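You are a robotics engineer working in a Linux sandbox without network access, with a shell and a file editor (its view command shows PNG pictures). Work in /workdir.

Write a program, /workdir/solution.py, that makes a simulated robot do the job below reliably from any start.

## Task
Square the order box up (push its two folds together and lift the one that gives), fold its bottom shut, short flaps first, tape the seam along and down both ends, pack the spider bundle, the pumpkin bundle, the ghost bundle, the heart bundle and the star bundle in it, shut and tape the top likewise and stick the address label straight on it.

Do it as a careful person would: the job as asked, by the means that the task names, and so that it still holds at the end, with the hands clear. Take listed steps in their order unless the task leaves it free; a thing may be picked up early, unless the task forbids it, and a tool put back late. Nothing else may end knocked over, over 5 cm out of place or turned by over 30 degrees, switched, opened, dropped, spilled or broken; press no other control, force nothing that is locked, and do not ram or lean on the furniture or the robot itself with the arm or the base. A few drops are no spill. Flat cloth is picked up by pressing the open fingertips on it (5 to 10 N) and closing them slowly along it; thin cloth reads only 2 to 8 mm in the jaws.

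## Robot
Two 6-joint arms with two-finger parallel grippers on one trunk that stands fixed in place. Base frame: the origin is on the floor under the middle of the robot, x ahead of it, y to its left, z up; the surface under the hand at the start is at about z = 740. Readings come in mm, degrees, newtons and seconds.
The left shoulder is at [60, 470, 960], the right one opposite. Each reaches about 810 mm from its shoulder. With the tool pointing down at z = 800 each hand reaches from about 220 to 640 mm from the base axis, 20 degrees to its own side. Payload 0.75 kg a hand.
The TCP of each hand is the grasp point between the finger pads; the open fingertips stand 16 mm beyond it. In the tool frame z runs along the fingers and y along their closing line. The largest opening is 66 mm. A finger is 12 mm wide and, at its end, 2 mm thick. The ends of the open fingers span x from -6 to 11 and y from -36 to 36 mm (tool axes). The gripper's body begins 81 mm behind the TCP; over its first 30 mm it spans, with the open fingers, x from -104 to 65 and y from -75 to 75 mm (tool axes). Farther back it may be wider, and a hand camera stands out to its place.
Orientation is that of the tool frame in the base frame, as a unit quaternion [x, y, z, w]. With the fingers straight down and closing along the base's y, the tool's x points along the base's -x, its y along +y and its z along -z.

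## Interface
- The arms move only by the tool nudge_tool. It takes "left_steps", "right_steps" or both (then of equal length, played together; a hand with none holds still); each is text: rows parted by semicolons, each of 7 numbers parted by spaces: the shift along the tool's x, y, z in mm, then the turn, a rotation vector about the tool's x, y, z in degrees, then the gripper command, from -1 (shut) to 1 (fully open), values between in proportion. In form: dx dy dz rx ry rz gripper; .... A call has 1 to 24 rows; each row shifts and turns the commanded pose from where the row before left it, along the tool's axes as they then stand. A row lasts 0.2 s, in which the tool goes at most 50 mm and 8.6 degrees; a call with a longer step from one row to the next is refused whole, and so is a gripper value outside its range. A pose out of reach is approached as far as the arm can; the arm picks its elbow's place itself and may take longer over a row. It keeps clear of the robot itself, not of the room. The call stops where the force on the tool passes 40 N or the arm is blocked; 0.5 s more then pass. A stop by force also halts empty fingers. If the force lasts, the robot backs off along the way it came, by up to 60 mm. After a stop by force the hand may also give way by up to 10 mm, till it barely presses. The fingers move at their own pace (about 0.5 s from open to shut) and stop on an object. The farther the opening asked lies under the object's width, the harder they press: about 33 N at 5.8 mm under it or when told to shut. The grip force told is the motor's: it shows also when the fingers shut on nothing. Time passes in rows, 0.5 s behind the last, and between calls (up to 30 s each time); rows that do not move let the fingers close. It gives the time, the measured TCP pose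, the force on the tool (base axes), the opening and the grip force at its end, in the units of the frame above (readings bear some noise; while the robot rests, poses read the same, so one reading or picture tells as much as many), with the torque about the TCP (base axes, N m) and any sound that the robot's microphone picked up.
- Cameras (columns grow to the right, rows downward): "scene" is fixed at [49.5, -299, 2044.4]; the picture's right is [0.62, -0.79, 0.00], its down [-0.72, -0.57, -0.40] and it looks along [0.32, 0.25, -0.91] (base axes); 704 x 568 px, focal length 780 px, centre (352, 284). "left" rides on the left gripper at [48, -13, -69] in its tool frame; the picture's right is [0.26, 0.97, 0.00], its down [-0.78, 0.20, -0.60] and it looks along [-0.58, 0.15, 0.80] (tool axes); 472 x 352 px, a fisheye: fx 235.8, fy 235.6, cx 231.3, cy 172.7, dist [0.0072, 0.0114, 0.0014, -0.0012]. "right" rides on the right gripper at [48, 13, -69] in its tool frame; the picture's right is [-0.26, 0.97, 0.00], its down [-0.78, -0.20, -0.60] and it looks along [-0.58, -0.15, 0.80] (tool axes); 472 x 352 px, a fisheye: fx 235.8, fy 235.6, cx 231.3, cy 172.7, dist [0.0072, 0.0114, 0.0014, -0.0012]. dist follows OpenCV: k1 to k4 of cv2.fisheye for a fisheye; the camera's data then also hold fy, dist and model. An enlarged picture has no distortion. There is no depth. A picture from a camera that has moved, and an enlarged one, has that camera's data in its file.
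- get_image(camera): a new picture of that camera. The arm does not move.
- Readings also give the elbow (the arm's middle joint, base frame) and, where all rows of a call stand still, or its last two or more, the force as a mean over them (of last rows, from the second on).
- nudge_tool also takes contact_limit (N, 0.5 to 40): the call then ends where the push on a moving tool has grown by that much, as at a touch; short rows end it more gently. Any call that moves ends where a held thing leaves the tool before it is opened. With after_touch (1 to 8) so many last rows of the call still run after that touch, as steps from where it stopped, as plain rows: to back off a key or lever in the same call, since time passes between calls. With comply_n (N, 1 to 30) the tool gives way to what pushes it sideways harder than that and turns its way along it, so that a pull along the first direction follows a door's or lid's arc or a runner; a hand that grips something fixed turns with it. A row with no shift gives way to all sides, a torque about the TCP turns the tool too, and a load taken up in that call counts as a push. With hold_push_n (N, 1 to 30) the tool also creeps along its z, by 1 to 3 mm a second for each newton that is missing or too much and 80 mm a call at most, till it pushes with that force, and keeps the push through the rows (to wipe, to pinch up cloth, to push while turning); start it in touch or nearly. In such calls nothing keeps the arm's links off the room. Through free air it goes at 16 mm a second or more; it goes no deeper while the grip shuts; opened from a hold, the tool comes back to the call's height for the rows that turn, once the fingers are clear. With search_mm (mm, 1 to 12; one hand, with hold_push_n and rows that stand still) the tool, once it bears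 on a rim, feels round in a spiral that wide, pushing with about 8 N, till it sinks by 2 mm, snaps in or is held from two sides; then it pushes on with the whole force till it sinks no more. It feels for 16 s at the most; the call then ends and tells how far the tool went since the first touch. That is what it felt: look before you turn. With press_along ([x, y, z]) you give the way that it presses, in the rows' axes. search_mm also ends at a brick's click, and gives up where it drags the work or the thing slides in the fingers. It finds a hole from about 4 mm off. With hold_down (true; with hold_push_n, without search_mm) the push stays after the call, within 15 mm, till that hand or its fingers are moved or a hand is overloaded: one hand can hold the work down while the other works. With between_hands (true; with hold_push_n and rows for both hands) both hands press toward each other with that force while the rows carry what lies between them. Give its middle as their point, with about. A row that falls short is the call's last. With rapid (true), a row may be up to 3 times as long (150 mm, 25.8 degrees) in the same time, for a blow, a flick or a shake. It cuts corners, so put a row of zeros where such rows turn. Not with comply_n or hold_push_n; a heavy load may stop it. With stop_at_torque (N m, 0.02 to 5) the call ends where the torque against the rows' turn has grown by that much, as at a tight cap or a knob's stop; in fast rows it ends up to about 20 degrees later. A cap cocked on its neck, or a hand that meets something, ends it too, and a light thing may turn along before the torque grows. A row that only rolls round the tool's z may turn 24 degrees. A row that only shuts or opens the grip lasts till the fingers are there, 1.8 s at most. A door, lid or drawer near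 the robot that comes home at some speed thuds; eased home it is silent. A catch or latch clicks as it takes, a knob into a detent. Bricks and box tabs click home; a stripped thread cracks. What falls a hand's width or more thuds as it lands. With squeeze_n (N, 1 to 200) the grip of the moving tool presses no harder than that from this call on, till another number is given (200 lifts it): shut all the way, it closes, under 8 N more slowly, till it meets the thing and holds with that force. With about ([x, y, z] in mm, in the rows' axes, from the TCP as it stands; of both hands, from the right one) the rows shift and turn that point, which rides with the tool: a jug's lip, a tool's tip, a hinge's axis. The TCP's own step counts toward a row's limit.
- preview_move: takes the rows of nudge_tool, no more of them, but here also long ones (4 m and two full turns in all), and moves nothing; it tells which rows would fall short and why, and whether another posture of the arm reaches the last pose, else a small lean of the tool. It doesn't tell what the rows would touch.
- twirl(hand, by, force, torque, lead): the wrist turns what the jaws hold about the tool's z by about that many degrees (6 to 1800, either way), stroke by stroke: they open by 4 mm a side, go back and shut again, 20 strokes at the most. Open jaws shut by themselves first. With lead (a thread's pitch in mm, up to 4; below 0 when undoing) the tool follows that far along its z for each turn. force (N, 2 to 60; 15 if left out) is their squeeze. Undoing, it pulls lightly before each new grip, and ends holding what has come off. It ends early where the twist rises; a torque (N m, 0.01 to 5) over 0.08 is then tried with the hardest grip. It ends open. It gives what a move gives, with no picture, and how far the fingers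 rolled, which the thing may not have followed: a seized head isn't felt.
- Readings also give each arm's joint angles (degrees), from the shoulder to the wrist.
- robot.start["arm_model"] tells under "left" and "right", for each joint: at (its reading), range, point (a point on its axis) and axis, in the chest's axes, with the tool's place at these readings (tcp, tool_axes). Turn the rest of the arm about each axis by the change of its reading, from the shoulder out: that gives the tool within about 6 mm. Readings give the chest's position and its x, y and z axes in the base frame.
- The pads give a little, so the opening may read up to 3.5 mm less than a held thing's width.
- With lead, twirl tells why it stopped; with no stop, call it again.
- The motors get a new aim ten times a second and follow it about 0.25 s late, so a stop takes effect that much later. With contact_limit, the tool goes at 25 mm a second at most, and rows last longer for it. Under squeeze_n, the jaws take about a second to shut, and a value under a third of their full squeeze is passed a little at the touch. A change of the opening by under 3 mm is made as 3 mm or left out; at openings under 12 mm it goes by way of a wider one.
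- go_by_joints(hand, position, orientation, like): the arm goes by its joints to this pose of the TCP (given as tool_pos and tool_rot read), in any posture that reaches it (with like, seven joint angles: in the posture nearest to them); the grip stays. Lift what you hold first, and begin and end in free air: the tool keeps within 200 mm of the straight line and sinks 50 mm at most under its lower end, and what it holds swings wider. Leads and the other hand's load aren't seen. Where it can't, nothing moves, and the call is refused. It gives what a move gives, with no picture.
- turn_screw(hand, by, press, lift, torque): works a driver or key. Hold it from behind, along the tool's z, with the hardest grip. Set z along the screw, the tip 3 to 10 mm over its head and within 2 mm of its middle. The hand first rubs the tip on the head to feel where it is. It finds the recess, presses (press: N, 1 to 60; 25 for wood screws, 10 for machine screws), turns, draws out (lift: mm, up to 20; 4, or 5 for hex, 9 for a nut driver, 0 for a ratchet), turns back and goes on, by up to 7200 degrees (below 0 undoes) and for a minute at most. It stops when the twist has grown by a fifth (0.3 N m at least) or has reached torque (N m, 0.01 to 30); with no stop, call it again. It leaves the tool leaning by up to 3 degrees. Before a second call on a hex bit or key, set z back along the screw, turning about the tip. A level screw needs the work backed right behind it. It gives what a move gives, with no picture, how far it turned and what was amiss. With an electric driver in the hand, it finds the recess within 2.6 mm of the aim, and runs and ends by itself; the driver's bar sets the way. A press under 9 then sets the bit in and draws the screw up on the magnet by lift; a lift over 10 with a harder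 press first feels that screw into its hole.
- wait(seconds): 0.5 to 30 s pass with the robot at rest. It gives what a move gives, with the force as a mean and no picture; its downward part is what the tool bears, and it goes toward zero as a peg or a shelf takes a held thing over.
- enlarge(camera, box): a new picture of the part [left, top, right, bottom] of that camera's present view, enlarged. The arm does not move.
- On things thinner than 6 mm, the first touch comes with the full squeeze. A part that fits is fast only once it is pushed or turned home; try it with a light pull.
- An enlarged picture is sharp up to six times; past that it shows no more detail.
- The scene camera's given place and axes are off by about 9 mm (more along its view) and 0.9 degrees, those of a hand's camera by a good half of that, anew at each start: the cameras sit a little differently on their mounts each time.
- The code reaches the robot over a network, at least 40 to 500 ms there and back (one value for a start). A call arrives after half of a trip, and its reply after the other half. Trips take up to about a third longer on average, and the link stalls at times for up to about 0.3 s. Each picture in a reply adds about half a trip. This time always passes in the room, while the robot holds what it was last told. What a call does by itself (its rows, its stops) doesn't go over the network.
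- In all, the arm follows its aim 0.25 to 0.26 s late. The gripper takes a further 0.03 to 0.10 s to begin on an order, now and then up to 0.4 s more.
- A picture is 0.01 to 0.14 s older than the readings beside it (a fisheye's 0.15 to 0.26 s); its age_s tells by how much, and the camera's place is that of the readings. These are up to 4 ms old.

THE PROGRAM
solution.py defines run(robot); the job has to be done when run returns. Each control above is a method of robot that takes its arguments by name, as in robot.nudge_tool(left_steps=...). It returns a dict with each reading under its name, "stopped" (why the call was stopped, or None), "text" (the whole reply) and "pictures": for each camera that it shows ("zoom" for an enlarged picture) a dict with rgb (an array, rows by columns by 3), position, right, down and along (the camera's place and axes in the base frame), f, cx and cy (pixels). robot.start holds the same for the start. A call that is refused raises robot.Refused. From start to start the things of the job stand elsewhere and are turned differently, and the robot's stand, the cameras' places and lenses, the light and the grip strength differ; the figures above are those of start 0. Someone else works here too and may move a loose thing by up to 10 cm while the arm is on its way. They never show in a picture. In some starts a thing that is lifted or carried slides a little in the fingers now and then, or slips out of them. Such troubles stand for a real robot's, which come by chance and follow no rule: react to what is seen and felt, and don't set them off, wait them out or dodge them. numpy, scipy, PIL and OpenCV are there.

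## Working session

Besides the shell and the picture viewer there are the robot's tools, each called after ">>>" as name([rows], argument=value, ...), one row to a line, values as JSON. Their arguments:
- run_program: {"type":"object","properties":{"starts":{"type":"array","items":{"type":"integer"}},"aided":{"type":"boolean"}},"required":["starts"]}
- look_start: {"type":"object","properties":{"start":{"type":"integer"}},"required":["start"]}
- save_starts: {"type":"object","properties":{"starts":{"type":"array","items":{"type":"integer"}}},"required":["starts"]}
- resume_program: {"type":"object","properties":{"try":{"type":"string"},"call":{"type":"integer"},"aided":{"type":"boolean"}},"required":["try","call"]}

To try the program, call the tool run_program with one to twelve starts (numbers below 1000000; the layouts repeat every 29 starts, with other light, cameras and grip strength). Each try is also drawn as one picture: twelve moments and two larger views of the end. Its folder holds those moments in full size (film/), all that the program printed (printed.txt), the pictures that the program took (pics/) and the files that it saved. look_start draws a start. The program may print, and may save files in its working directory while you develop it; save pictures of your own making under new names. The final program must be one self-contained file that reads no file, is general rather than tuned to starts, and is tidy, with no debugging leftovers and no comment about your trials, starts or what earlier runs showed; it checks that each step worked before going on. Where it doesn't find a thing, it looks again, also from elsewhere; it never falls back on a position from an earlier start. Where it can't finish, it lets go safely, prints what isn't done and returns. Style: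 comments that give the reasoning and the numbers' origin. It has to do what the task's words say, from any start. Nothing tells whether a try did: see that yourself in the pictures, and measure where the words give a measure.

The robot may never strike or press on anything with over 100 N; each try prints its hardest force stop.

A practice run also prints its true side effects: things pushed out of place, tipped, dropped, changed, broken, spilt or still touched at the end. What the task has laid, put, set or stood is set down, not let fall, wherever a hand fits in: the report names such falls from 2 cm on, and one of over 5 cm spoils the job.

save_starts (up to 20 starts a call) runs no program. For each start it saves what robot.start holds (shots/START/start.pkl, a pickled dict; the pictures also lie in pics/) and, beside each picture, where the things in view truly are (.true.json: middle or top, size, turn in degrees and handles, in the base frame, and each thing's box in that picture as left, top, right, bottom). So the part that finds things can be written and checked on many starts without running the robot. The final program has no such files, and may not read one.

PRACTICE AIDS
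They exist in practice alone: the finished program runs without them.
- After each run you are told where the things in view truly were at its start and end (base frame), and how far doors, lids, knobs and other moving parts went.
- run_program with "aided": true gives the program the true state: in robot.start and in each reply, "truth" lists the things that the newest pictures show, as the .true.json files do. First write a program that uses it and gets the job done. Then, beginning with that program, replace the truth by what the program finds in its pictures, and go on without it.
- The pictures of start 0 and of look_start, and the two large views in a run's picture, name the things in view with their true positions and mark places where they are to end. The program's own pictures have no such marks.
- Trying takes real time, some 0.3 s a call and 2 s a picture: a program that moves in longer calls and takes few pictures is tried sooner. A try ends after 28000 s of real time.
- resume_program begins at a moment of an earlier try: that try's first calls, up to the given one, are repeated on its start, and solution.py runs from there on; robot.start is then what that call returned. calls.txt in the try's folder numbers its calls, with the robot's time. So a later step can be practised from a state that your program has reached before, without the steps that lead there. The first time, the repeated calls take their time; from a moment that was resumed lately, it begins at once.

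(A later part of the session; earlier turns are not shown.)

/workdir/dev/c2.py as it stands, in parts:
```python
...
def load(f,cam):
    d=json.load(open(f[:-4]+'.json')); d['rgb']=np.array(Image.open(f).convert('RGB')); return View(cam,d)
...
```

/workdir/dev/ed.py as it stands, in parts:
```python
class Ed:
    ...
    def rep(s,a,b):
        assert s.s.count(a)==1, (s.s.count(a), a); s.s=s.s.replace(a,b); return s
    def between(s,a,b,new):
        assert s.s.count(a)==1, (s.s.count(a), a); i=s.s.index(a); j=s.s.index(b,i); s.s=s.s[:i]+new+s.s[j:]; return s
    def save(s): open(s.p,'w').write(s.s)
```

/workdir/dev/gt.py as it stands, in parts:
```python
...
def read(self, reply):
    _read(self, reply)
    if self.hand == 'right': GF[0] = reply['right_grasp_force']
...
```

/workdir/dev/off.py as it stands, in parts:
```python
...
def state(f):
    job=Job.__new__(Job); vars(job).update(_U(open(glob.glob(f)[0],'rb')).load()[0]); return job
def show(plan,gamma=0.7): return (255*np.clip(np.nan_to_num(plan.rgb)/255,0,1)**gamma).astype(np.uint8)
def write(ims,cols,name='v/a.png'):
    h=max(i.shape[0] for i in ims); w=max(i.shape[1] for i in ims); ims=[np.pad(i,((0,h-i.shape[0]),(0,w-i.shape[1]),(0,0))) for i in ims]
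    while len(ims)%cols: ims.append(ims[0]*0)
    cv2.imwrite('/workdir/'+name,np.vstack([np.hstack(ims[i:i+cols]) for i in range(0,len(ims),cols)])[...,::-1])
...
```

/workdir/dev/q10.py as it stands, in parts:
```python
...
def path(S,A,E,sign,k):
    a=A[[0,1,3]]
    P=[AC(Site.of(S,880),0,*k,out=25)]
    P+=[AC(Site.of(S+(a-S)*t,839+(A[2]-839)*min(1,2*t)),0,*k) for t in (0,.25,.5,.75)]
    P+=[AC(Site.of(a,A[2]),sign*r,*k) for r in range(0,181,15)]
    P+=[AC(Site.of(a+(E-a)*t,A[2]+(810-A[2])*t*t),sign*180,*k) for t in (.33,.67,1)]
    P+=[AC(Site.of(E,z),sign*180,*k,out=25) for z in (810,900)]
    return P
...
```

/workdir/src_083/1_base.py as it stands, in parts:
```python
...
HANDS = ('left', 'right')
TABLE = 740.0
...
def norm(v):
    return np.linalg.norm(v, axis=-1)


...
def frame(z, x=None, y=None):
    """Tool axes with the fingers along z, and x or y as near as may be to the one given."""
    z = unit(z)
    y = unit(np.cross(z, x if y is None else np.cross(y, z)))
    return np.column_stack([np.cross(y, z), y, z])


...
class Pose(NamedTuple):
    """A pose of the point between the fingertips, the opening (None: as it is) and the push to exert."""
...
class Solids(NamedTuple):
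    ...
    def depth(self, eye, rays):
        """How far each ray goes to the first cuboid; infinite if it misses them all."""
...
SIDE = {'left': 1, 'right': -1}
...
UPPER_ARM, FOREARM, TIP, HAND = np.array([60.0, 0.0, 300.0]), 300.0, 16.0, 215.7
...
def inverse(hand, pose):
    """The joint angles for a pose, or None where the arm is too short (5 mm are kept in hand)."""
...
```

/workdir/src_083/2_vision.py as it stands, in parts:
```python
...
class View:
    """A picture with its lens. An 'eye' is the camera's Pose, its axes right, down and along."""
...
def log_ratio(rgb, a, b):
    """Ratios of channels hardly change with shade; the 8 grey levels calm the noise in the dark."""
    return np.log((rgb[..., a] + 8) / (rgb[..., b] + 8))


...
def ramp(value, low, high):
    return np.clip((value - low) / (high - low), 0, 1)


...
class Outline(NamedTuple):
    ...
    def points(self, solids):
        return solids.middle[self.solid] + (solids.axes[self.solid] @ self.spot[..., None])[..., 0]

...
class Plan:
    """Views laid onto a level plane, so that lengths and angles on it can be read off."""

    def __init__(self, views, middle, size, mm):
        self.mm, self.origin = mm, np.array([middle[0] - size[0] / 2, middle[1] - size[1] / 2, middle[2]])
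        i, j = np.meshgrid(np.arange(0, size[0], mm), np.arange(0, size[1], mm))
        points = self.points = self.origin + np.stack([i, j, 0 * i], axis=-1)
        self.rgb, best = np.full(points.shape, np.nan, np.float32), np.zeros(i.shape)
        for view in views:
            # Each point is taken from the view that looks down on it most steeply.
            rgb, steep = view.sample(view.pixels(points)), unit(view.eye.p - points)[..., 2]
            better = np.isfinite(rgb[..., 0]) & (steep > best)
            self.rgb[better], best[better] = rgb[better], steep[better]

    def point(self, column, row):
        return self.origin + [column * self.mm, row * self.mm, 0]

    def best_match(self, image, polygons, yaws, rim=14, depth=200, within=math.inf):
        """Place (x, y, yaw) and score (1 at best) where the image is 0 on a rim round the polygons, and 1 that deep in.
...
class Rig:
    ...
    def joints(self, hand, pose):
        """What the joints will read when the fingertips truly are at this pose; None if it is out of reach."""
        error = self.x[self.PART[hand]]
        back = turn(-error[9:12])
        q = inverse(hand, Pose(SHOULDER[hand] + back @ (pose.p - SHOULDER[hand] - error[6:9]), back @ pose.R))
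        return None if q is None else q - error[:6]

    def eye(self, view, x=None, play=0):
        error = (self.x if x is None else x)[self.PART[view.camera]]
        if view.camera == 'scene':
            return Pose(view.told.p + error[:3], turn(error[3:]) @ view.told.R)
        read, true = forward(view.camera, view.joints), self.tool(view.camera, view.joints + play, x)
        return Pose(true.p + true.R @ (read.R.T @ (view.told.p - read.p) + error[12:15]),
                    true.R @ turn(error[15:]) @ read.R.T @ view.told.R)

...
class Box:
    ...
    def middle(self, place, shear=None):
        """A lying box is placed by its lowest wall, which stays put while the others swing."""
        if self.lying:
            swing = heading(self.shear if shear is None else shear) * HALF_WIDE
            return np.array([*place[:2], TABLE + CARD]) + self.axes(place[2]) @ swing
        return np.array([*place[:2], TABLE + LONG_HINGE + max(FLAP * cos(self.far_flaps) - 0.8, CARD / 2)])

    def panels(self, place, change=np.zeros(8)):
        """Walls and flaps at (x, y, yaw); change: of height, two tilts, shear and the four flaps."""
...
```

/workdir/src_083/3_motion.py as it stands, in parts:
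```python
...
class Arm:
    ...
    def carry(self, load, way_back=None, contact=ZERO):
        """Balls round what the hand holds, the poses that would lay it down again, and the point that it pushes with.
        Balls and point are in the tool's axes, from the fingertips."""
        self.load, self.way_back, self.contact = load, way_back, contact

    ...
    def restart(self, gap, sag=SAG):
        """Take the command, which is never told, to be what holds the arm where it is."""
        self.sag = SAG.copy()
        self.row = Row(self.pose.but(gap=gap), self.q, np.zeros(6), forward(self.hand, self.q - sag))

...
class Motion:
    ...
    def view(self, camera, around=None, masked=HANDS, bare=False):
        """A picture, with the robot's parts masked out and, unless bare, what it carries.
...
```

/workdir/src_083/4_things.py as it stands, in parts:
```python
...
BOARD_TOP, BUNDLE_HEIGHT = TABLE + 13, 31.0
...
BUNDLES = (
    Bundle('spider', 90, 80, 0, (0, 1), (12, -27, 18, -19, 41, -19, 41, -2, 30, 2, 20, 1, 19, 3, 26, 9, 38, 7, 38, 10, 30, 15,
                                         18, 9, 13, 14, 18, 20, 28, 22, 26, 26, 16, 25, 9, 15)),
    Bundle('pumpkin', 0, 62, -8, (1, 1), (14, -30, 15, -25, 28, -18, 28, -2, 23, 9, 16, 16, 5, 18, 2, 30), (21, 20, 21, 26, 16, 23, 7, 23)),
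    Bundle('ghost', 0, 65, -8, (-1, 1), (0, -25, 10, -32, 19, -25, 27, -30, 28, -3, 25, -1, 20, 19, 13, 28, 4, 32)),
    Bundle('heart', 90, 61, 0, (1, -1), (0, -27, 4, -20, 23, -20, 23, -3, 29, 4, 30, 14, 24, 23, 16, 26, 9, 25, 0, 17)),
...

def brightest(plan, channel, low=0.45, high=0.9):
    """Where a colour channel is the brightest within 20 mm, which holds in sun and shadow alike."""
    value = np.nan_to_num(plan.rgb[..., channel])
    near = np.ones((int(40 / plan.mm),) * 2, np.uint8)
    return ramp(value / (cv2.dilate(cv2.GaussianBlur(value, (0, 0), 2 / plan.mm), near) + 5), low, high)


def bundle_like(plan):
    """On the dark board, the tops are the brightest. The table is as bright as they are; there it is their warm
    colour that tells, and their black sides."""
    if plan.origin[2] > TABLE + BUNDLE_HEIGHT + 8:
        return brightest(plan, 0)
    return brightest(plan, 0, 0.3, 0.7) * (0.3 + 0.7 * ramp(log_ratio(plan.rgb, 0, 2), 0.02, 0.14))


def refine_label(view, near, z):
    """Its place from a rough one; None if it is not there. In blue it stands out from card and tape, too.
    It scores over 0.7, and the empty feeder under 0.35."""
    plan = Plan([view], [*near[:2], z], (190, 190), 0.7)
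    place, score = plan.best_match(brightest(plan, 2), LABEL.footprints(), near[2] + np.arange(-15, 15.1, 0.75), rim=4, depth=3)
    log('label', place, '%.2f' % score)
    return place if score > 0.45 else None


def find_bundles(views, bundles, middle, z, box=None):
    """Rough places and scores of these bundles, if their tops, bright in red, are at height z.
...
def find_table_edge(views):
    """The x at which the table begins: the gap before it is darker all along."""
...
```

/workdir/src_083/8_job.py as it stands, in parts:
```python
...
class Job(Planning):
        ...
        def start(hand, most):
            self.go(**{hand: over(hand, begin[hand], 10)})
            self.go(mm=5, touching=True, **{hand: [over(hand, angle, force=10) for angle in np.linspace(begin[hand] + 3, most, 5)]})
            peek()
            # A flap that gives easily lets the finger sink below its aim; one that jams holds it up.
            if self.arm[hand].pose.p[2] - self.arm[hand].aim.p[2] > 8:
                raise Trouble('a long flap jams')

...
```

```bash
cd /workdir; cat dev/off.py; cat dev/u1.py; ls runs/083_start126/ | head -60; ls runs/083_start126/pics | tail -30; grep -n "locate\|seek\|find " runs/083_start126/printed.txt | tail -40
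```

```text
"""offline helpers: load the src modules into this namespace"""
import glob, pickle, sys, time
for f in sorted(glob.glob('/workdir/src/*.py')): exec(compile(open(f).read(), f, 'exec'))
np.set_printoptions(precision=1, suppress=True, linewidth=200)
import json
_G=globals()
class _U(pickle.Unpickler):
    def persistent_load(s,n): return _G[n]
def state(f):
    job=Job.__new__(Job); vars(job).update(_U(open(glob.glob(f)[0],'rb')).load()[0]); return job
def show(plan,gamma=0.7): return (255*np.clip(np.nan_to_num(plan.rgb)/255,0,1)**gamma).astype(np.uint8)
def write(ims,cols,name='v/a.png'):
    h=max(i.shape[0] for i in ims); w=max(i.shape[1] for i in ims); ims=[np.pad(i,((0,h-i.shape[0]),(0,w-i.shape[1]),(0,0))) for i in ims]
    while len(ims)%cols: ims.append(ims[0]*0)
    cv2.imwrite('/workdir/'+name,np.vstack([np.hstack(ims[i:i+cols]) for i in range(0,len(ims),cols)])[...,::-1])
def shot(st):
    S=pickle.load(open(f'/workdir/shots/{st}/start.pkl','rb')); T={}
    for c in ('scene','left','right'): T.update({t['name']:t for t in json.load(open(f'/workdir/shots/{st}/pics/000_{c}.true.json'))['things']})
    class R:
        start=S
        def get_image(s,camera): return dict(S,text='',pictures={camera:S['pictures'][camera]})
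    return Job(R()),T
def log(*a): pass
lean_log=log
exec(open('/workdir/dev/off.py').read())
def say(*a): print(*a)
job=state('/workdir/runs/083_start137/state_31_*')
print(job.place, job.label, job.gun, job.board, job.table_edge)
job.stand=job.choose_stand(TABLE+163.5)
near=job.neighbours()
room=lambda place: near.distance(rim(place, (-112, 262), (-122, 122))).min()
print('room', room(job.place))
t=time.time(); print(job.way_to_room(job.stand), time.time()-t)
for new in ([443.7,-66.3,-96],[393.2,-88.1,-96]):
    print([round(room(p),1) for p in np.linspace(job.place,new,9)])
calls.txt
film
film.png
fit_007_s.jpg
fit_018_l.jpg
fit_031_r.jpg
fit_038_l.jpg
fit_038_r.jpg
fit_038_s.jpg
fit_044_l.jpg
fit_044_r.jpg
fit_044_s.jpg
fit_049_l.jpg
fit_049_r.jpg
fit_049_s.jpg
fit_066_s.jpg
fit_071_l.jpg
fit_071_s.jpg
fit_078_r.jpg
fit_078_s.jpg
fit_082_r.jpg
fit_082_s.jpg
fit_092_r.jpg
fit_092_s.jpg
fit_099_l.jpg
fit_099_r.jpg
fit_099_s.jpg
fit_108_l.jpg
fit_108_r.jpg
fit_108_s.jpg
fit_114_l.jpg
fit_114_r.jpg
fit_114_s.jpg
fit_124_l.jpg
fit_124_r.jpg
fit_124_s.jpg
fit_131_l.jpg
fit_131_r.jpg
fit_131_s.jpg
fit_158_l.jpg
fit_158_r.jpg
fit_158_s.jpg
fit_161_r.jpg
fit_170_l.jpg
fit_170_s.jpg
fit_173_l.jpg
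fit_173_s.jpg
fit_178_l.jpg
fit_178_s.jpg
fit_181_l.jpg
fit_181_s.jpg
fit_191_l.jpg
fit_191_s.jpg
fit_199_s.jpg
fit_241_l.jpg
fit_241_r.jpg
fit_241_s.jpg
fit_251_l.jpg
fit_251_r.jpg
fit_251_s.jpg
739_left.json
739_left.png
742_left.json
742_left.png
745_left.json
745_left.png
748_left.json
748_left.png
751_right.json
751_right.png
762_scene.json
762_scene.png
764_left.json
764_left.png
767_right.json
767_right.png
771_zoom.json
771_zoom.png
772_zoom.json
772_zoom.png
774_left.json
774_left.png
777_left.json
777_left.png
780_left.json
780_left.png
783_left.json
783_left.png
786_right.json
786_right.png
1:727 FAILED pack the heart bundle Trouble('the next bundle is not to be found') [('again', 1814), ('attempt', 2421), ('locate_bundles', 2450), ('seek', 1492)]
```

```bash
cd /workdir; cat dev/hooks.py | head -150; cat dev/strip.py; grep -c "seek next" runs/083_start*/printed.txt
```

```text
# ================================================================ development hooks
import re, pickle, glob, os, time, io, traceback
np.set_printoptions(precision=1, suppress=True, linewidth=220)
DEV = dict(stop=None, extra=None, overlay=False)
_G = globals()
class _P(pickle.Pickler):
    def persistent_id(s, o): return o.__name__ if isinstance(o, type) and _G.get(o.__name__) is o and o.__module__ == Pose.__module__ else None
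class _U(pickle.Unpickler):
    def persistent_load(s, n): return _G[n]
def dump(o, f):
    with open(f, 'wb') as h: _P(h).dump(o)
def undump(f): return _U(open(f, 'rb')).load()
def log(*a):
    with open('log.txt', 'a') as f: print(Spy.n, *a, file=f)
def say(*a):
    log(*a)
    if re.search('FAILED|resumed', str(a)): print(Spy.n, *a)
class Spy:
    n = 0; truth = {}; last = None
    def __init__(s, robot):
        s.robot, s.start, s.Refused = robot, robot.start, robot.Refused
        s.take(robot.start)
    def take(s, r):
        if r.get('truth'): Spy.truth = {t['name']: t for t in r['truth']}
        Spy.last = r
    def __getattr__(s, name):
        def call(**kw):
            r = getattr(s.robot, name)(**kw); Spy.n += 1; s.take(r)
            for line in r['text'].split('\n'):
                if re.search(r'heard|short|stopped:|blocked|reach', line) and not line.startswith('stops so'): log('  !!', line[:200])
            if r['stopped']: log('  STOP', r['stopped'][:150])
            return r
        return call
def true_box():
    T = Spy.truth; A, B = [], []
    ang = ' '.join('%s=%.0f' % (''.join(w[0] for w in n.split()[2:3 if 'wall' in n else 4]), t['now']) for n, t in sorted(T.items()) if n.startswith('order box') and 'now' in t)
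    if 'order box' not in T: return ang
    t = T['order box']
    return 'front %s yaw %s tilt %s %s' % (np.array(t['centre']), t['yaw'], t['tilt'], ang)
def overlay(view, solids, name):
    im = np.clip(view.rgb, 0, 255).astype(np.uint8); im[view.free < 1, 2] //= 2
    line = outline_of(solids, view, view.eye, 5)
    for p in line.pixel: cv2.circle(im, tuple(p.round().astype(int)), 1, (0, 255, 0), -1)
    cv2.imwrite(name, im[..., ::-1])
_fit_box = fit_box
def fit_box(rig, box, views, *a, **kw):
    f = _fit_box(rig, box, views, *a, **kw); place = rig.x[42:]
    log('  fit', '+'.join(v.camera[0] for v in views), 'ok ' if f.good else 'BAD', f.points, '%.2f s%.0f' % (f.share, f.surprise), place, 'shear %.0f' % box.shear, box.flaps.round(),
        '| wall', box.panels(place).middle[0], '| true', true_box())
    for v in views: overlay(v, box.panels(place), 'fit_%03d_%s.jpg' % (Spy.n, v.camera[0]))
    return f
_play = Motion.play
def play(self, paths, touching):
    try: _play(self, paths, touching)
    finally:
        fr = [f.name for f in traceback.extract_stack() if f.name not in ('go', 'play', 'run', '<module>', 'g', 'travel', 'to')][-2:]
        log('/'.join(fr), ' | '.join('%s %s err %s F %s w %.0f q %s' % (h[0], a.pose.p.round().astype(int), a.pose.p - a.aim.p, a.force.round().astype(int), a.width, a.q.round().astype(int)) for h, a in self.arm.items() if h in paths))
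Motion.play = play
def save(job, k):
    r = job.call('wait', seconds=0.5) if 'left_tool_pos' not in Spy.last else Spy.last
    dump(({n: v for n, v in vars(job).items() if n != 'robot'}, k, Spy.n, r['right_tool_pos']), 'state_%d_%.1f.pkl' % (Spy.n, r['time']))
def run(robot):
    spy, k = Spy(robot), 0
    if DEV.get('state'):
        state, k, _, p = undump(DEV['state']); Spy.n = DEV.get('n', 0)
        job = Job.__new__(Job); vars(job).update(state, robot=spy)
        for arm in job.arm.values(): arm.read(robot.start); arm.restart(arm.row.aim.gap)
        _G['JOB'] = job; _G['STEP'] = k
        try: DEV['only'](job)
        except Exception as e: say('FAILED', repr(e), [(f.name, f.lineno) for f in traceback.extract_tb(e.__traceback__)][-4:])
        return
    if robot.start.get('time', 1) > 0.01:
        fs = [f for f in glob.glob('/workdir/runs/*/state_[0-9]*_*.[0-9].pkl') if abs(float(f.split('_')[-1][:-4]) - robot.start['time']) < 6]
        f = min(sorted(fs, reverse=True), key=lambda f: norm(np.array(undump(f)[3]) - robot.start['right_tool_pos']) + abs(float(f.split('_')[-1][:-4]) - robot.start['time']))
        state, k, Spy.n, p = undump(f)
        print('mismatch', np.array(p) - robot.start['right_tool_pos'], robot.start['time'])
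        job = Job.__new__(Job); vars(job).update(state, robot=spy); say('resumed', f); k = DEV.get('jump', {}).get(k, k); vars(job).pop('views', None)
    else:
        job = Job(spy)
    _G['JOB'] = job; marks = []; log('wall', time.strftime('%H:%M:%S'))
    if DEV.get('first'): DEV['first'](job)
    for k, (name, step) in list(enumerate(job.steps()))[k:]:
        log('=====', k, name); _G['STEP'] = k
        try: step()
        except Exception as e:
            say('FAILED', name, repr(e), [(f.name, f.lineno) for f in traceback.extract_tb(e.__traceback__)][-4:]); break
        save(job, k + 1); marks.append('%d@%d' % (k + 1, Spy.n))
        if k == DEV['stop']: break
    else: marks.append('DONE')
    if DEV['extra']: DEV['extra'](job)
    log('wall', time.strftime('%H:%M:%S'), 'cpu %.0f' % time.process_time()); print(marks[-1] if marks else '')
def peek(camera='scene'):
    """truth only: a scene picture whose truth is logged"""
    if 'truth' in Spy.last:
        JOB.call('get_image', camera=camera); log('  peek', true_box())
def shot(view, solids):
    overlay(view, solids, 'fit_%03d_%s.jpg' % (Spy.n, view.camera[0]))
def true_thing(name):
    t = Spy.truth.get(name)
    return t and (t['centre'], t.get('handles'), t['yaw'], t['tilt'])
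def true_roller(job):
    if 'truth' not in Spy.last: return ''
    JOB.call('get_image', camera='scene'); t = Spy.truth.get('red tape gun'); b = Spy.truth.get('order box')
    if not t or not b: return 'unseen'
    c, h = np.array(t['centre'], float), np.array(t['handles'][0], float)
    arm = job.arm['right']; T = arm.pose.R; d = T.T @ unit(c - h); swing = math.degrees(math.asin(np.clip(d[2] / 0.984, -1, 1))) - HANG
    d0 = spin(1, -swing) @ HANGING.R @ heading(10.3); tw = yaw_of(d) - yaw_of(d0)
    r = h + T @ spin(2, tw) @ spin(1, -swing) @ HANGING.R @ ROLLER
    top = job.top; u = heading(b['yaw']); u = u * np.sign(u @ top.u); e = np.cross(Z, u); m = np.array(b['centre']); m = m + 76.75 * e * np.sign((top.c - m) @ e) + 48 * Z
    _G['SLIP'] = HANGING.R.T @ (T.T @ (h - arm.pose.p) - HANGING.p)
    return 'tw %.1f/%.1f sw %.1f w %.1f true %s boxoff %s' % (tw, job.twist, swing, arm.width, (r - m) @ np.column_stack([u, e, Z]), (m - top.c - 5.25 * Z) @ np.column_stack([u, e, Z]))
def shot_bundle(view, bundle, place, z):
    im = np.clip(view.rgb, 0, 255).astype(np.uint8); im[view.free < 1, 2] //= 2
    P = np.c_[bundle.outline, np.zeros(len(bundle.outline))] @ spin(2, place[2]).T + [*place[:2], z]
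    cv2.polylines(im, [view.pixels(P).round().astype(np.int32)], True, (0, 255, 0), 1)
    cv2.imwrite('fit_%03d_%s.jpg' % (Spy.n, view.camera[0]), im[..., ::-1])
def true_in_box(job, name):
    t, b = Spy.truth.get(name), Spy.truth.get('order box')
    if not t or not b: return 'unseen'
    top = job.top; u = heading(b['yaw']); u = u * np.sign(u @ top.u); e = np.cross(Z, u); m = np.array(b['centre']); m = m + 76.75 * e * np.sign((top.c - m) @ e)
    d = np.array(t['centre']) - m
    return 'u %.0f e %.0f z %s yaw %.0f tilt %s' % (d @ u, d @ e, t['foot_top_z'], t['yaw'] - yaw_of(u), t['tilt'])
def lean_log(hand, deg, pose):
    if deg > 3: log('  lean', hand, deg, pose.p.round())
def shot_all(views, solids):
    for view in views: shot(view, solids)
def _saving(name):
    f = getattr(Job, name)
    def g(self, *a, **k):
        log('--', name); r = f(self, *a, **k); save(self, STEP); log('-- saved', name); return r
    g.__name__ = name; setattr(Job, name, g)
for _n in ('lock_square', 'fold_short_flaps', 'slide_box', 'take_gun', 'carry_open_box'): _saving(_n)
_again = Job.again
def again(self, step, shapes=({},), times=3): return _again(self, step, shapes, min(times, DEV.get('times', 9)))
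Job.again = again
"""src without the development lines -> stdout"""
import re,glob,ast
out=[]
for f in sorted(glob.glob('/workdir/src/*.py')):
    for l in open(f).read().split('\n')[:-1]:
        if re.match(r'\s*(if margin < 25: )?(log|say|peek|shot|shot_all|shot_bundle|lean_log)\(',l): continue
        out.append(l)
s='\n'.join(out).rstrip()+'\n'
s=s.replace("except Trouble as trouble:\n                self.back_off()","except Trouble:\n                self.back_off()")
print(s,end='')
runs/083_start124/printed.txt:0
runs/083_start126/printed.txt:0
runs/083_start129/printed.txt:0
runs/083_start131/printed.txt:0
runs/083_start133/printed.txt:0
runs/083_start134/printed.txt:0
runs/083_start137/printed.txt:0
runs/083_start138/printed.txt:0
runs/083_start139/printed.txt:0
runs/083_start140/printed.txt:0
runs/083_start143/printed.txt:0
runs/083_start144/printed.txt:0
```

```bash
cd /workdir; cat runs/083_start126/pics/669_left.json; echo; cat runs/083_start126/pics/666_zoom.json; echo; for s in 124 126 129 131 133 134 137 138 139 140 143 144; do echo == $s $(grep " locate " runs/083_start$s/log.txt | cut -d' ' -f1 | uniq | tr '\n' ' ') / $(ls runs/083_start$s | grep state | sed 's/state_//; s/_.*//' | sort -n | tr '\n' ' '); done; grep -n " locate \| find \| refine " runs/083_start126/log.txt | sed -n '16,200p' | cut -c1-150 | tail -50; sed -n '666,670p' runs/083_start126/calls.txt | cut -c1-200
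```

```text
{"position": [320.2, 230.3, 1093.9], "right": [-0.7959, 0.5354, -0.2826], "down": [0.5546, 0.832, 0.0147], "along": [0.2431, -0.1449, -0.9591], "f": 235.8, "cx": 231.3, "cy": 172.7, "fy": 235.6, "dist": [0.0072, 0.0114, 0.0014, -0.0012], "model": "fisheye", "age_s": 0.205}
{"position": [172.6, -310.2, 1716.6], "right": [0.7525, -0.6586, 0.0], "down": [-0.5954, -0.6803, -0.4274], "along": [0.2815, 0.3216, -0.9041], "f": 1464.9, "cx": 496.9, "cy": 368.6, "age_s": 0.124}
== 124 301 483 / 35 84 98 114 130 160 175 184 237 254 278 296 337 378 416 454 530 550 567 600 616 624 679 696 712 749
== 126 462 610 613 616 619 622 644 647 650 653 656 678 681 684 687 690 712 715 718 721 724 / 32 79 93 109 125 159 167 226 251 260 317 343 354 416 432 456 501 538 570
== 129 278 / 31 79 93 109 125 156 170 180 237 250 272 314 352 388 427 466 484 501 532 545 603 618 633 672
== 131 265 / 31 77 91 107 123 156 167 224 237 259 302 337 374 406 439 457 474 507 522 532 590 604 620 657
== 133 284 287 290 293 383 386 / 31 81 95 111 127 161 175 184 238 254 278 339 379 431 474 517 536 553 584 600 610 661 677 693
== 134 282 / 32 81 95 111 127 160 171 234 251 276 316 352 391 432 473 491 508 542 557 566 616 632 647 686
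== 137 515 / 31 125 140 156 172 204 215 277 302 314 377 400 412 469 483 509 551 592 631 668 703 721 737 767 782 796 854 877 891 967 991 1003 1061 1074 1090 1129
== 138 266 449 / 31 81 95 111 127 161 173 224 237 260 300 334 370 407 492 510 527 558 573 582 634 646 661 697
== 139 388 569 / 31 79 93 109 126 159 167 252 278 287 342 358 382 425 464 500 540 609 629 645 676 691 700 750 767 783 822
== 140 328 / 32 93 107 123 139 171 185 198 248 265 289 323 364 400 434 473 511 530 546 577 592 602 657 673 689 727
== 143 397 / 31 80 94 110 126 159 175 189 246 273 283 339 356 393 437 473 516 556 599 617 633 667 680 735 750 774 787 846 862 878 914
== 144 278 / 31 80 94 110 126 160 174 232 248 272 317 353 390 430 465 483 500 531 546 556 611 628 644 682
866:687 find star (array([502.2, 209. ,  90. ]), 0.7023760676383972)
867:687 find heart (array([268.2, 357.2, 235. ]), 0.3209822177886963)
868:687 refine star [502.4 209.2  90. ] 0.71
869:687 locate star [502.4 209.2  90. ] 784.0 None
870:687 refine heart [257.2 368.6 233. ] 0.06
871:687 locate heart None 771.0 None
875:690 find star (array([502.2, 207.7,  90. ]), 0.72298663854599)
876:690 find heart (array([268.2, 357.2, 235. ]), 0.3209822177886963)
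877:690 refine star [503.1 207.9  90. ] 0.75
878:690 locate star [503.1 207.9  90. ] 784.0 None
879:690 refine heart [257.2 368.6 233. ] 0.06
880:690 locate heart None 771.0 None
884:693 find ghost (array([ 438.4, -126. ,   85. ]), 0.5590049028396606)
885:693 find spider (array([ 429.3, -191. ,  355. ]), 0.4779900908470154)
886:693 find pumpkin (array([ 434.5, -257.3,   90. ]), 0.46249935030937195)
887:693 find heart (array([ 203.1, -457.5,  340. ]), 0.37533941864967346)
906:712 find star (array([503.5, 209. ,  90. ]), 0.8098836541175842)
907:712 find heart (array([149.9, 164.8, 165. ]), 0.31252962350845337)
908:712 refine star [503.  209.2  90. ] 0.82
909:712 locate star [503.  209.2  90. ] 784.0 None
910:712 refine heart [150.8 173.4 163. ] 0.15
911:712 locate heart None 771.0 None
915:715 find star (array([502.2, 209. ,  90. ]), 0.7031298875808716)
916:715 find heart (array([156.4, -87.4, 245. ]), 0.2662566900253296)
917:715 refine star [502.4 209.2  90. ] 0.72
918:715 locate star [502.4 209.2  90. ] 784.0 None
919:715 refine heart [160.8 -87.9 265. ] 0.11
920:715 locate heart None 771.0 None
924:718 find star (array([502.2, 209. ,  90. ]), 0.7031298875808716)
925:718 find heart (array([268.2, 357.2, 235. ]), 0.33099597692489624)
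926:718 refine star [502.4 209.2  90. ] 0.72
927:718 locate star [502.4 209.2  90. ] 784.0 None
928:718 refine heart [256.5 367.9 233. ] 0.05
929:718 locate heart None 771.0 None
933:721 find star (array([502.2, 209. ,  90. ]), 0.7031298875808716)
934:721 find heart (array([268.2, 357.2, 235. ]), 0.33099597692489624)
935:721 refine star [502.4 209.2  90. ] 0.72
936:721 locate star [502.4 209.2  90. ] 784.0 None
937:721 refine heart [256.5 367.9 233. ] 0.05
938:721 locate heart None 771.0 None
942:724 find star (array([502.2, 209. ,  90. ]), 0.7454808950424194)
943:724 find heart (array([268.2, 357.2, 235. ]), 0.33099597692489624)
944:724 refine star [502.4 209.2  90. ] 0.76
945:724 locate star [502.4 209.2  90. ] 784.0 None
946:724 refine heart [256.5 367.9 233. ] 0.05
947:724 locate heart None 771.0 None
951:727 find ghost (array([ 438.5, -125.9,   85. ]), 0.5471724271774292)
952:727 find pumpkin (array([ 434.6, -257.2,   90. ]), 0.48488157987594604)
953:727 find spider (array([ 429.4, -190.9,  355. ]), 0.47154682874679565)
954:727 find heart (array([ 276., -122.,  270.]), 0.4365221858024597)
666 1427.8 s nudge_tool
667 1428.8 s nudge_tool
668 1428.9 s get_image
669 1434.0 s nudge_tool
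670 1434.0 s get_image
```

```bash
cd /workdir; cp -r src src_pre085; python3 - <<'E'
exec(open('/workdir/dev/ed.py').read())
Ed('2_vision.py').rep('''    """Views laid onto a level plane, so that lengths and angles on it can be read off."""

    def __init__(self, views, middle, size, mm):''','''    """Views laid onto a level plane, so that lengths and angles on it can be read off.
    Where a view shows the solids that are to be left out, another one is taken."""

    def __init__(self, views, middle, size, mm, left_out=None):''').rep('''            better = np.isfinite(rgb[..., 0]) & (steep > best)
''','''            better = np.isfinite(rgb[..., 0]) & (steep > best)
            if left_out is not None:
                covered = np.isfinite(left_out.depth(view.eye.p, points[::4, ::4] - view.eye.p))
                better &= cv2.resize(np.uint8(covered), better.shape[::-1]) == 0
''').save()
Ed('4_things.py').between('def brightest(','def refine_label(','''def brightest(plan, channel, low=0.45, high=0.9):
    """Where a colour channel is the brightest within 20 mm, which holds in sun and shadow alike."""
    value = plan.rgb[..., channel]
    near = np.ones((int(40 / plan.mm),) * 2, np.uint8)
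    return ramp(value / (cv2.dilate(cv2.GaussianBlur(np.nan_to_num(value), (0, 0), 2 / plan.mm), near) + 5), low, high)


def bundle_on_dark(plan):
    """On the board and in the shade of the box, the tops are the brightest in red."""
    return brightest(plan, 0)


def bundle_on_table(plan):
    """The table is as bright as they are; there it is their warm colour that tells, and their black sides."""
    return brightest(plan, 0, 0.3, 0.7) * (0.3 + 0.7 * ramp(log_ratio(plan.rgb, 0, 2), 0.02, 0.14))


''').save()
E
cat dev/ed.py; sed -n '/^def brightest/,/^def find_table_edge/p' src/4_things.py | head -30
```

```text
class Ed:
    def __init__(s,p): s.p='/workdir/src/'+p; s.s=open(s.p).read()
    def rep(s,a,b):
        assert s.s.count(a)==1, (s.s.count(a), a); s.s=s.s.replace(a,b); return s
    def between(s,a,b,new):
        assert s.s.count(a)==1, (s.s.count(a), a); i=s.s.index(a); j=s.s.index(b,i); s.s=s.s[:i]+new+s.s[j:]; return s
    def save(s): open(s.p,'w').write(s.s)
def brightest(plan, channel, low=0.45, high=0.9):
    """Where a colour channel is the brightest within 20 mm, which holds in sun and shadow alike."""
    value = plan.rgb[..., channel]
    near = np.ones((int(40 / plan.mm),) * 2, np.uint8)
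    return ramp(value / (cv2.dilate(cv2.GaussianBlur(np.nan_to_num(value), (0, 0), 2 / plan.mm), near) + 5), low, high)


def bundle_on_dark(plan):
    """On the board and in the shade of the box, the tops are the brightest in red."""
    return brightest(plan, 0)


def bundle_on_table(plan):
    """The table is as bright as they are; there it is their warm colour that tells, and their black sides."""
    return brightest(plan, 0, 0.3, 0.7) * (0.3 + 0.7 * ramp(log_ratio(plan.rgb, 0, 2), 0.02, 0.14))


def refine_label(view, near, z):
    """Its place from a rough one; None if it is not there. In blue it stands out from card and tape, too.
    It scores over 0.7, and the empty feeder under 0.35."""
    plan = Plan([view], [*near[:2], z], (190, 190), 0.7)
    place, score = plan.best_match(brightest(plan, 2), LABEL.footprints(), near[2] + np.arange(-15, 15.1, 0.75), rim=4, depth=3)
    log('label', place, '%.2f' % score)
    return place if score > 0.45 else None


def find_bundles(views, bundles, middle, z, box=None):
    """Rough places and scores of these bundles, if their tops, bright in red, are at height z.
    They are much alike, so the surest match goes first, and its spot is then closed to the others. So is the box."""
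    plan = Plan(views, [*middle[:2], z], (520, 680), 1.3)
```

```bash
cd /workdir; python3 - <<'E'
exec(open('/workdir/dev/ed.py').read())
Ed('4_things.py').between('def find_bundles(','def find_table_edge(','''def find_bundles(plan, image, bundles):
    """Rough places and scores of these bundles in an image of the plan that is 1 on their tops.
    They are much alike, so the surest match goes first, and its spot is then closed to the others."""
    found, matches = {}, {}
    while len(found) < len(bundles):
        for bundle in set(bundles) - set(found) - set(matches):
            matches[bundle] = plan.best_match(image, [bundle.outline], range(0, 360, 5), rim=4, depth=4)
        best = max(matches, key=lambda bundle: matches[bundle][1])
        found[best], taken = matches[best], matches[best][0][:2]
        log('find', best.name, matches[best])
        image[norm(plan.points[..., :2] - taken) < 30] = np.nan
        matches = {bundle: match for bundle, match in matches.items() if norm(match[0][:2] - taken) > 45}
    return found


def refine_bundle(views, bundle, near, z, least=0.19, left_out=None):
    """Its place from a rough one; None if it is not there. The white ghost on the bright table scores as little as 0.24."""
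    plan = Plan(views, [*near[:2], z], (190, 190), 0.7, left_out)
    image = bundle_on_dark(plan) if z > TABLE + BUNDLE_HEIGHT + 8 else bundle_on_table(plan)
    place, score = plan.best_match(image, [bundle.outline], near[2] + np.arange(-20, 21, 2), rim=4, depth=4, within=40)
    log('refine', bundle.name, place, '%.2f' % score)
    return place if score > least else None


''').save()
E
cat > dev/lb.py <<'E'
exec(open('/workdir/dev/off.py').read())
import os,re
def say(*a): print(*a)
def picture(run,n,cam):
    f=f'/workdir/runs/{run}/pics/{n:03d}_{cam}'
    d=json.load(open(f+'.json')); d['rgb']=cv2.imread(f+'.png')[...,::-1].copy(); return d
def pics(run): return sorted((int(os.path.basename(f).split('_')[0]),os.path.basename(f).split('_')[1][:-5]) for f in glob.glob(f'/workdir/runs/{run}/pics/*.json') if 'true' not in f)
MOUNT={}
def mount(run,hand):
    if (run,hand) not in MOUNT:
        S=pickle.load(open('/workdir/shots/0/start.pkl','rb')); v=View(hand,S['pictures'][hand])
        R=Rotation.from_quat(S[hand+'_tool_rot']).as_matrix(); p=np.array(S[hand+'_tool_pos'])+TIP*R[:,2]
        MOUNT[run,hand]=(R.T@(v.told.p-p),R.T@v.told.R)
    return MOUNT[run,hand]
def parked(job):
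    for hand in HANDS:
        a=job.arm[hand]; a.q=job.rig.joints(hand,Pose(np.array([270,660*SIDE[hand],1000]),frame(-Z,y=Y))); a.width=66; a.carry(None); a.restart(66)
def view_of(job,run,n,cam):
    d=picture(run,n,cam); parked(job)
    if cam in HANDS:
        t=View(cam,d).told; p,R=mount(run,cam); T=t.R@R.T
        q=inverse(cam,Pose(t.p-T@p,T))
        if q is None: return None
        job.arm[cam].q=q
    job.call=lambda *a,**k: {'pictures':{'x':d}}
    return job.view('scene' if cam=='zoom' else cam)
def state_before(run,n):
    fs=[f for f in glob.glob(f'/workdir/runs/{run}/state_*') if int(os.path.basename(f).split('_')[1])<=n]
    return state(max(fs,key=lambda f:int(os.path.basename(f).split('_')[1])))
E
cat > dev/lb1.py <<'E'
exec(open('/workdir/dev/lb.py').read())
def log(*a): print('   ',*a)
run='083_start126'; job=state_before(run,600)
print(job.place,job.board,job.spot,[b.name for b in job.unpacked])
P=[p for p in pics(run) if 660<=p[0]<=680]; print(P)
views=[view_of(job,run,*p) for p in P if p[1] in('zoom','left')]
box=job.box.panels(job.place); middle=(job.board+job.spot)/2; ims=[]
for k in (2,3,4):
    plan=Plan(views[:k],[*middle[:2],TABLE+BUNDLE_HEIGHT],(520,680),1.3,box)
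    im=bundle_on_table(plan); ims+= [show(plan)]; ims.append(np.repeat((255*np.nan_to_num(im,nan=.5)).astype(np.uint8)[...,None],3,2))
    t=time.time(); f=find_bundles(plan,im,job.unpacked); print(time.time()-t)
    for b,(pl,s) in f.items(): refine_bundle(views[:k],b,pl,TABLE+BUNDLE_HEIGHT,left_out=box)
write(ims,4)
E
python3 dev/lb1.py
```

```text
[ 397.8 -188.6  -91.3] [414. 162. -93.] [320.   0.  90.] ['heart', 'star']
[(662, 'right'), (666, 'zoom'), (667, 'zoom'), (669, 'left'), (672, 'left'), (675, 'left'), (678, 'left')]
    find star (array([508.7, 215.5,  90. ]), 0.6679258346557617)
    find heart (array([400.8, -27.6, 130. ]), 0.21345776319503784)
2.0261855125427246
    refine star [508.2 215.7  90. ] 0.69
    refine heart [401.  -28.1 130. ] 0.22
    find star (array([508.7, 207.7,  90. ]), 0.5385540723800659)
    find heart (array([399.5, -27.6, 185. ]), 0.37081241607666016)
1.3512330055236816
    refine star [508.2 208.6  90. ] 0.54
    refine heart [399.7 -28.1 187. ] 0.41
    find star (array([508.7, 207.7,  90. ]), 0.5385540723800659)
    find heart (array([399.5, -27.6, 185. ]), 0.37081241607666016)
1.3553738594055176
    refine star [508.2 208.6  90. ] 0.54
    refine heart [399.7 -28.1 187. ] 0.41
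```

View /workdir/v/a.png

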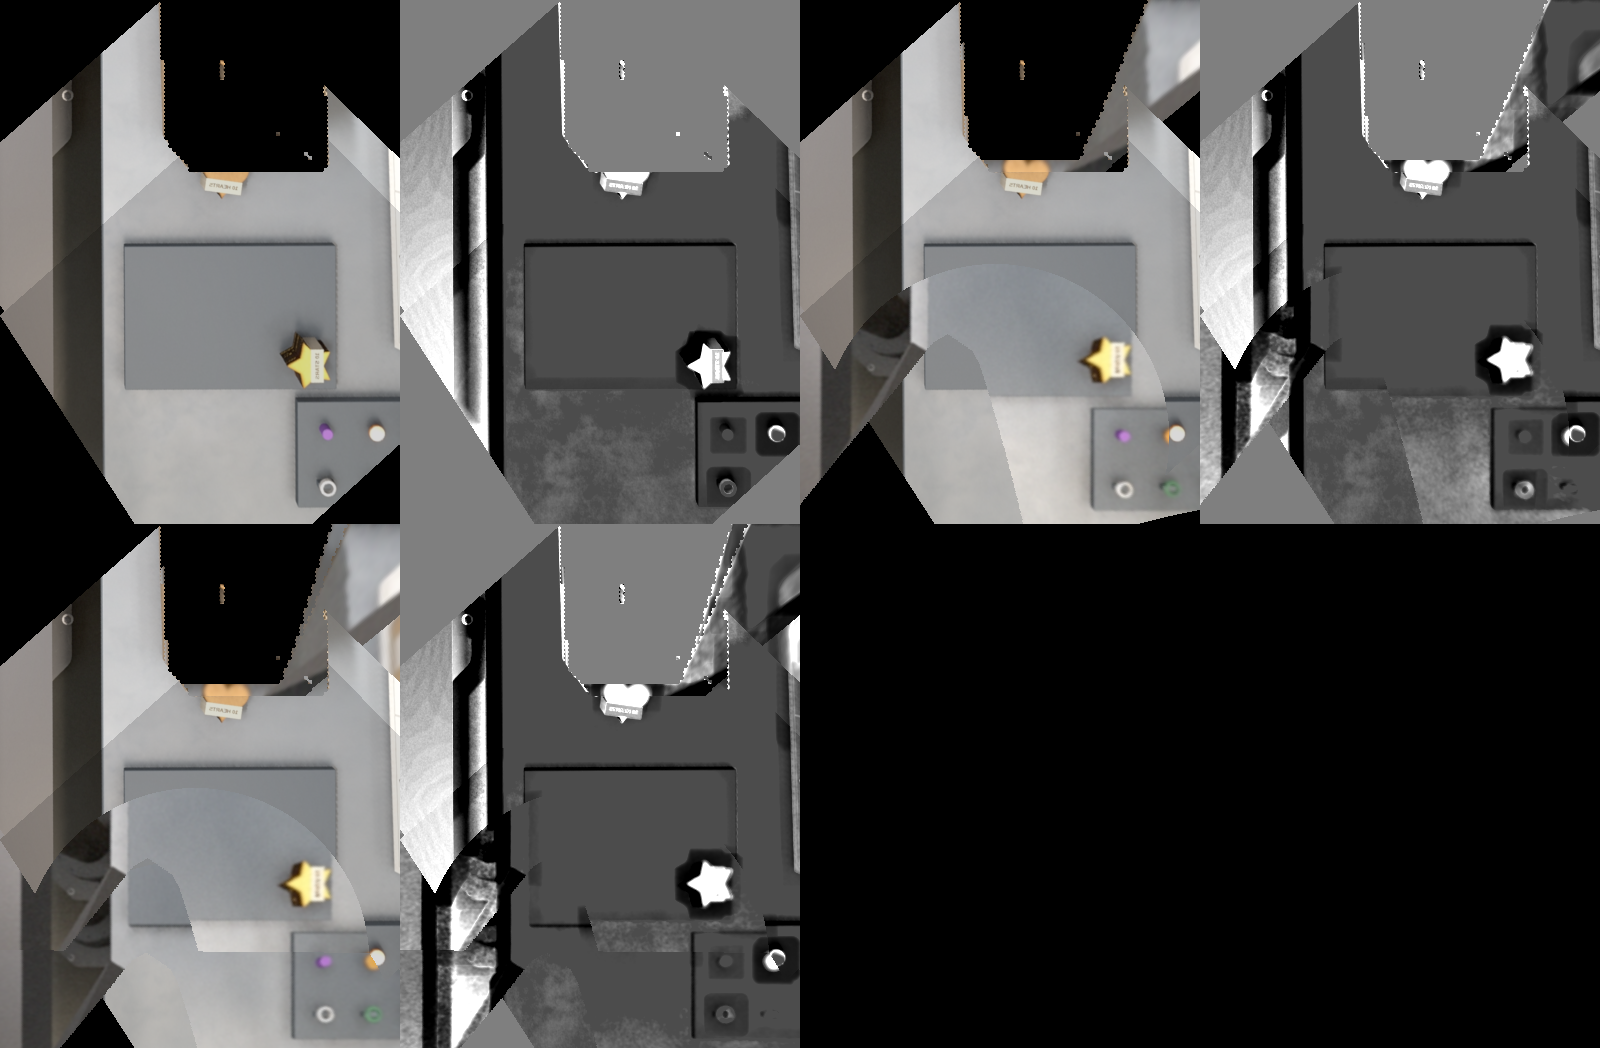

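```bash
cd /workdir; cat > dev/lb2.py <<'E'
exec(open('/workdir/dev/lb.py').read())
def log(*a): pass
ims=[]
B={b.name:b for b in BUNDLES}
for s in (124,126,129,131,133,134,137,138,139,140,143,144):
    run=f'083_start{s}'; P=dict(pics(run)); out=[]
    for l in open(f'/workdir/runs/{run}/log.txt'):
        m=re.match(r'(\d+) refine (\w+) \[(.*)\] (\S+)',l)
        if not m or P.get(int(m[1]))!='right' or m[2]!='ghost': continue
        n=int(m[1]); place=np.array(m[3].split(),float); job=state_before(run,n); v=view_of(job,run,n,'right')
        if v is None: continue
        plan=Plan([v],[*place[:2],TABLE+BUNDLE_HEIGHT],(190,190),0.7)
        sc=[plan.best_match(f(plan),[B[m[2]].outline],place[2]+np.arange(-6,7,2),rim=4,depth=4,within=12)[1] for f in (bundle_on_table,bundle_on_dark)]
        out.append('%s was %s table %.2f dark %.2f'%(m[2],m[4],*sc)); ims.append(show(plan,1))
    print(s,out)
write(ims,6)
E
python3 dev/lb2.py
```

```text
124 []
126 []
129 []
131 []
133 []
134 []
137 []
138 []
139 []
140 []
143 []
144 []Traceback (most recent call last):
  File "/workdir/dev/lb2.py", line 16, in <module>
    write(ims,6)
    ~~~~~^^^^^^^
  File "<string>", line 13, in write
ValueError: max() iterable argument is empty
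```

View /workdir/v/a.png

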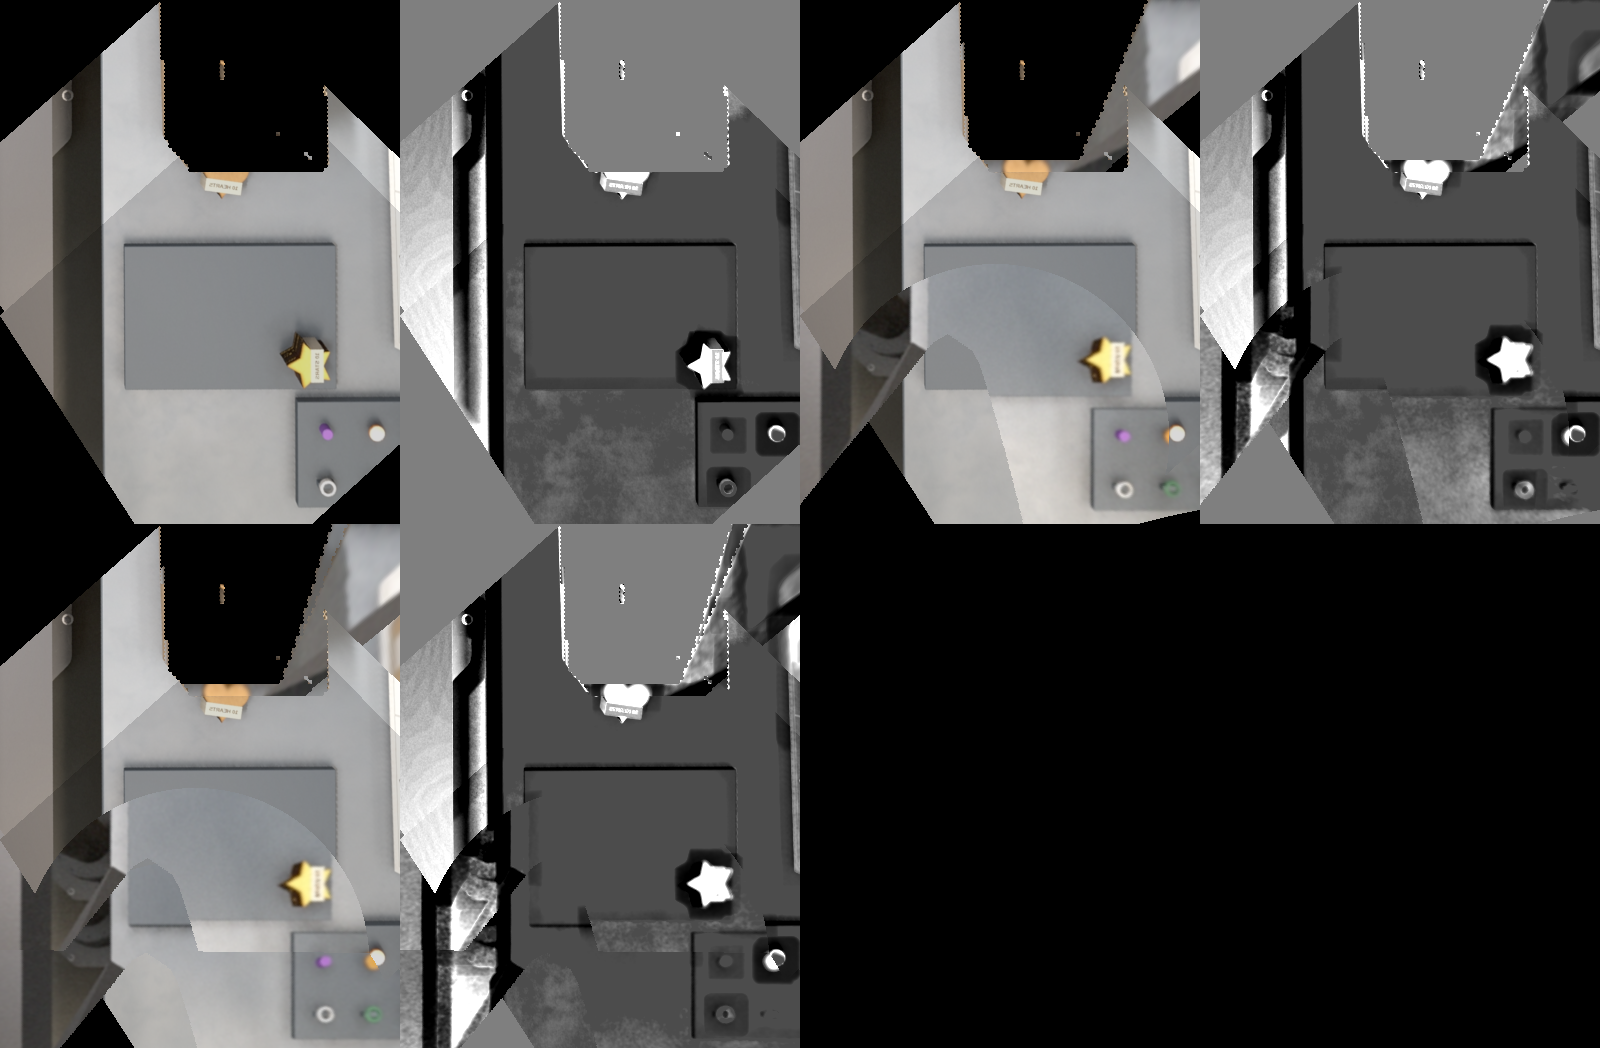

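```bash
cd /workdir; cat dev/picof.py; python3 - <<'E'
s=open('/workdir/dev/lb.py').read()
s+='''
def bycall(run):
    """call number -> (picture number, camera)"""
    calls=[int(l.split()[0]) for l in open(f'/workdir/runs/{run}/calls.txt') if l.split()[-1] in ('get_image','enlarge')]
    P=[p for p in pics(run) if p[0]>0]
    assert len(calls)==len(P),(len(calls),len(P))
    return dict(zip(calls,P))
'''
open('/workdir/dev/lb.py','w').write(s)
E
sed -i "s/P=dict(pics(run))/P=bycall(run)/; s/P.get(int(m\[1\]))!='right'/P.get(int(m[1]),(0,0))[1]!='right'/; s/view_of(job,run,n,'right')/view_of(job,run,*P[n])/" dev/lb2.py; python3 dev/lb2.py
```

```text
import sys,glob
def picof(d,cam,n):
    """the picture of that camera taken last before call n (by order)"""
    import re
    calls=[l.split() for l in open(d+'/calls.txt')]
    pics=sorted(glob.glob(d+'/pics/*.png'),key=lambda s:int(s.split('/')[-1].split('_')[0]))
    z=[p for p in pics if p.endswith('zoom.png')]; zc=[int(c[0]) for c in calls if c[-1]=='enlarge']
    k=max(i for i,c in enumerate(zc) if c<=n); i=pics.index(z[k])
    return z[k] if cam=='zoom' else [p for p in pics[:i] if p.endswith(cam+'.png')][-1]
if __name__=='__main__':
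    for a in sys.argv[2:]:
        s,n=a.split('@')
        for cam in sys.argv[1].split(','): print(picof('/workdir/runs/'+s.replace('_','_start'),cam,int(n)))
124 ['ghost was 0.44 table 0.44 dark 0.40']
126 ['ghost was 0.61 table 0.61 dark 0.41']
129 ['ghost was 0.62 table 0.63 dark 0.39']
131 ['ghost was 0.50 table 0.50 dark 0.43']
133 ['ghost was 0.62 table 0.62 dark 0.32']
134 ['ghost was 0.61 table 0.62 dark 0.39']
137 ['ghost was 0.60 table 0.61 dark 0.44']
138 ['ghost was 0.45 table 0.45 dark 0.52']
139 ['ghost was 0.57 table 0.56 dark 0.47']
140 ['ghost was 0.57 table 0.57 dark 0.36']
143 ['ghost was 0.51 table 0.51 dark 0.42']
144 ['ghost was 0.61 table 0.61 dark 0.46']
```

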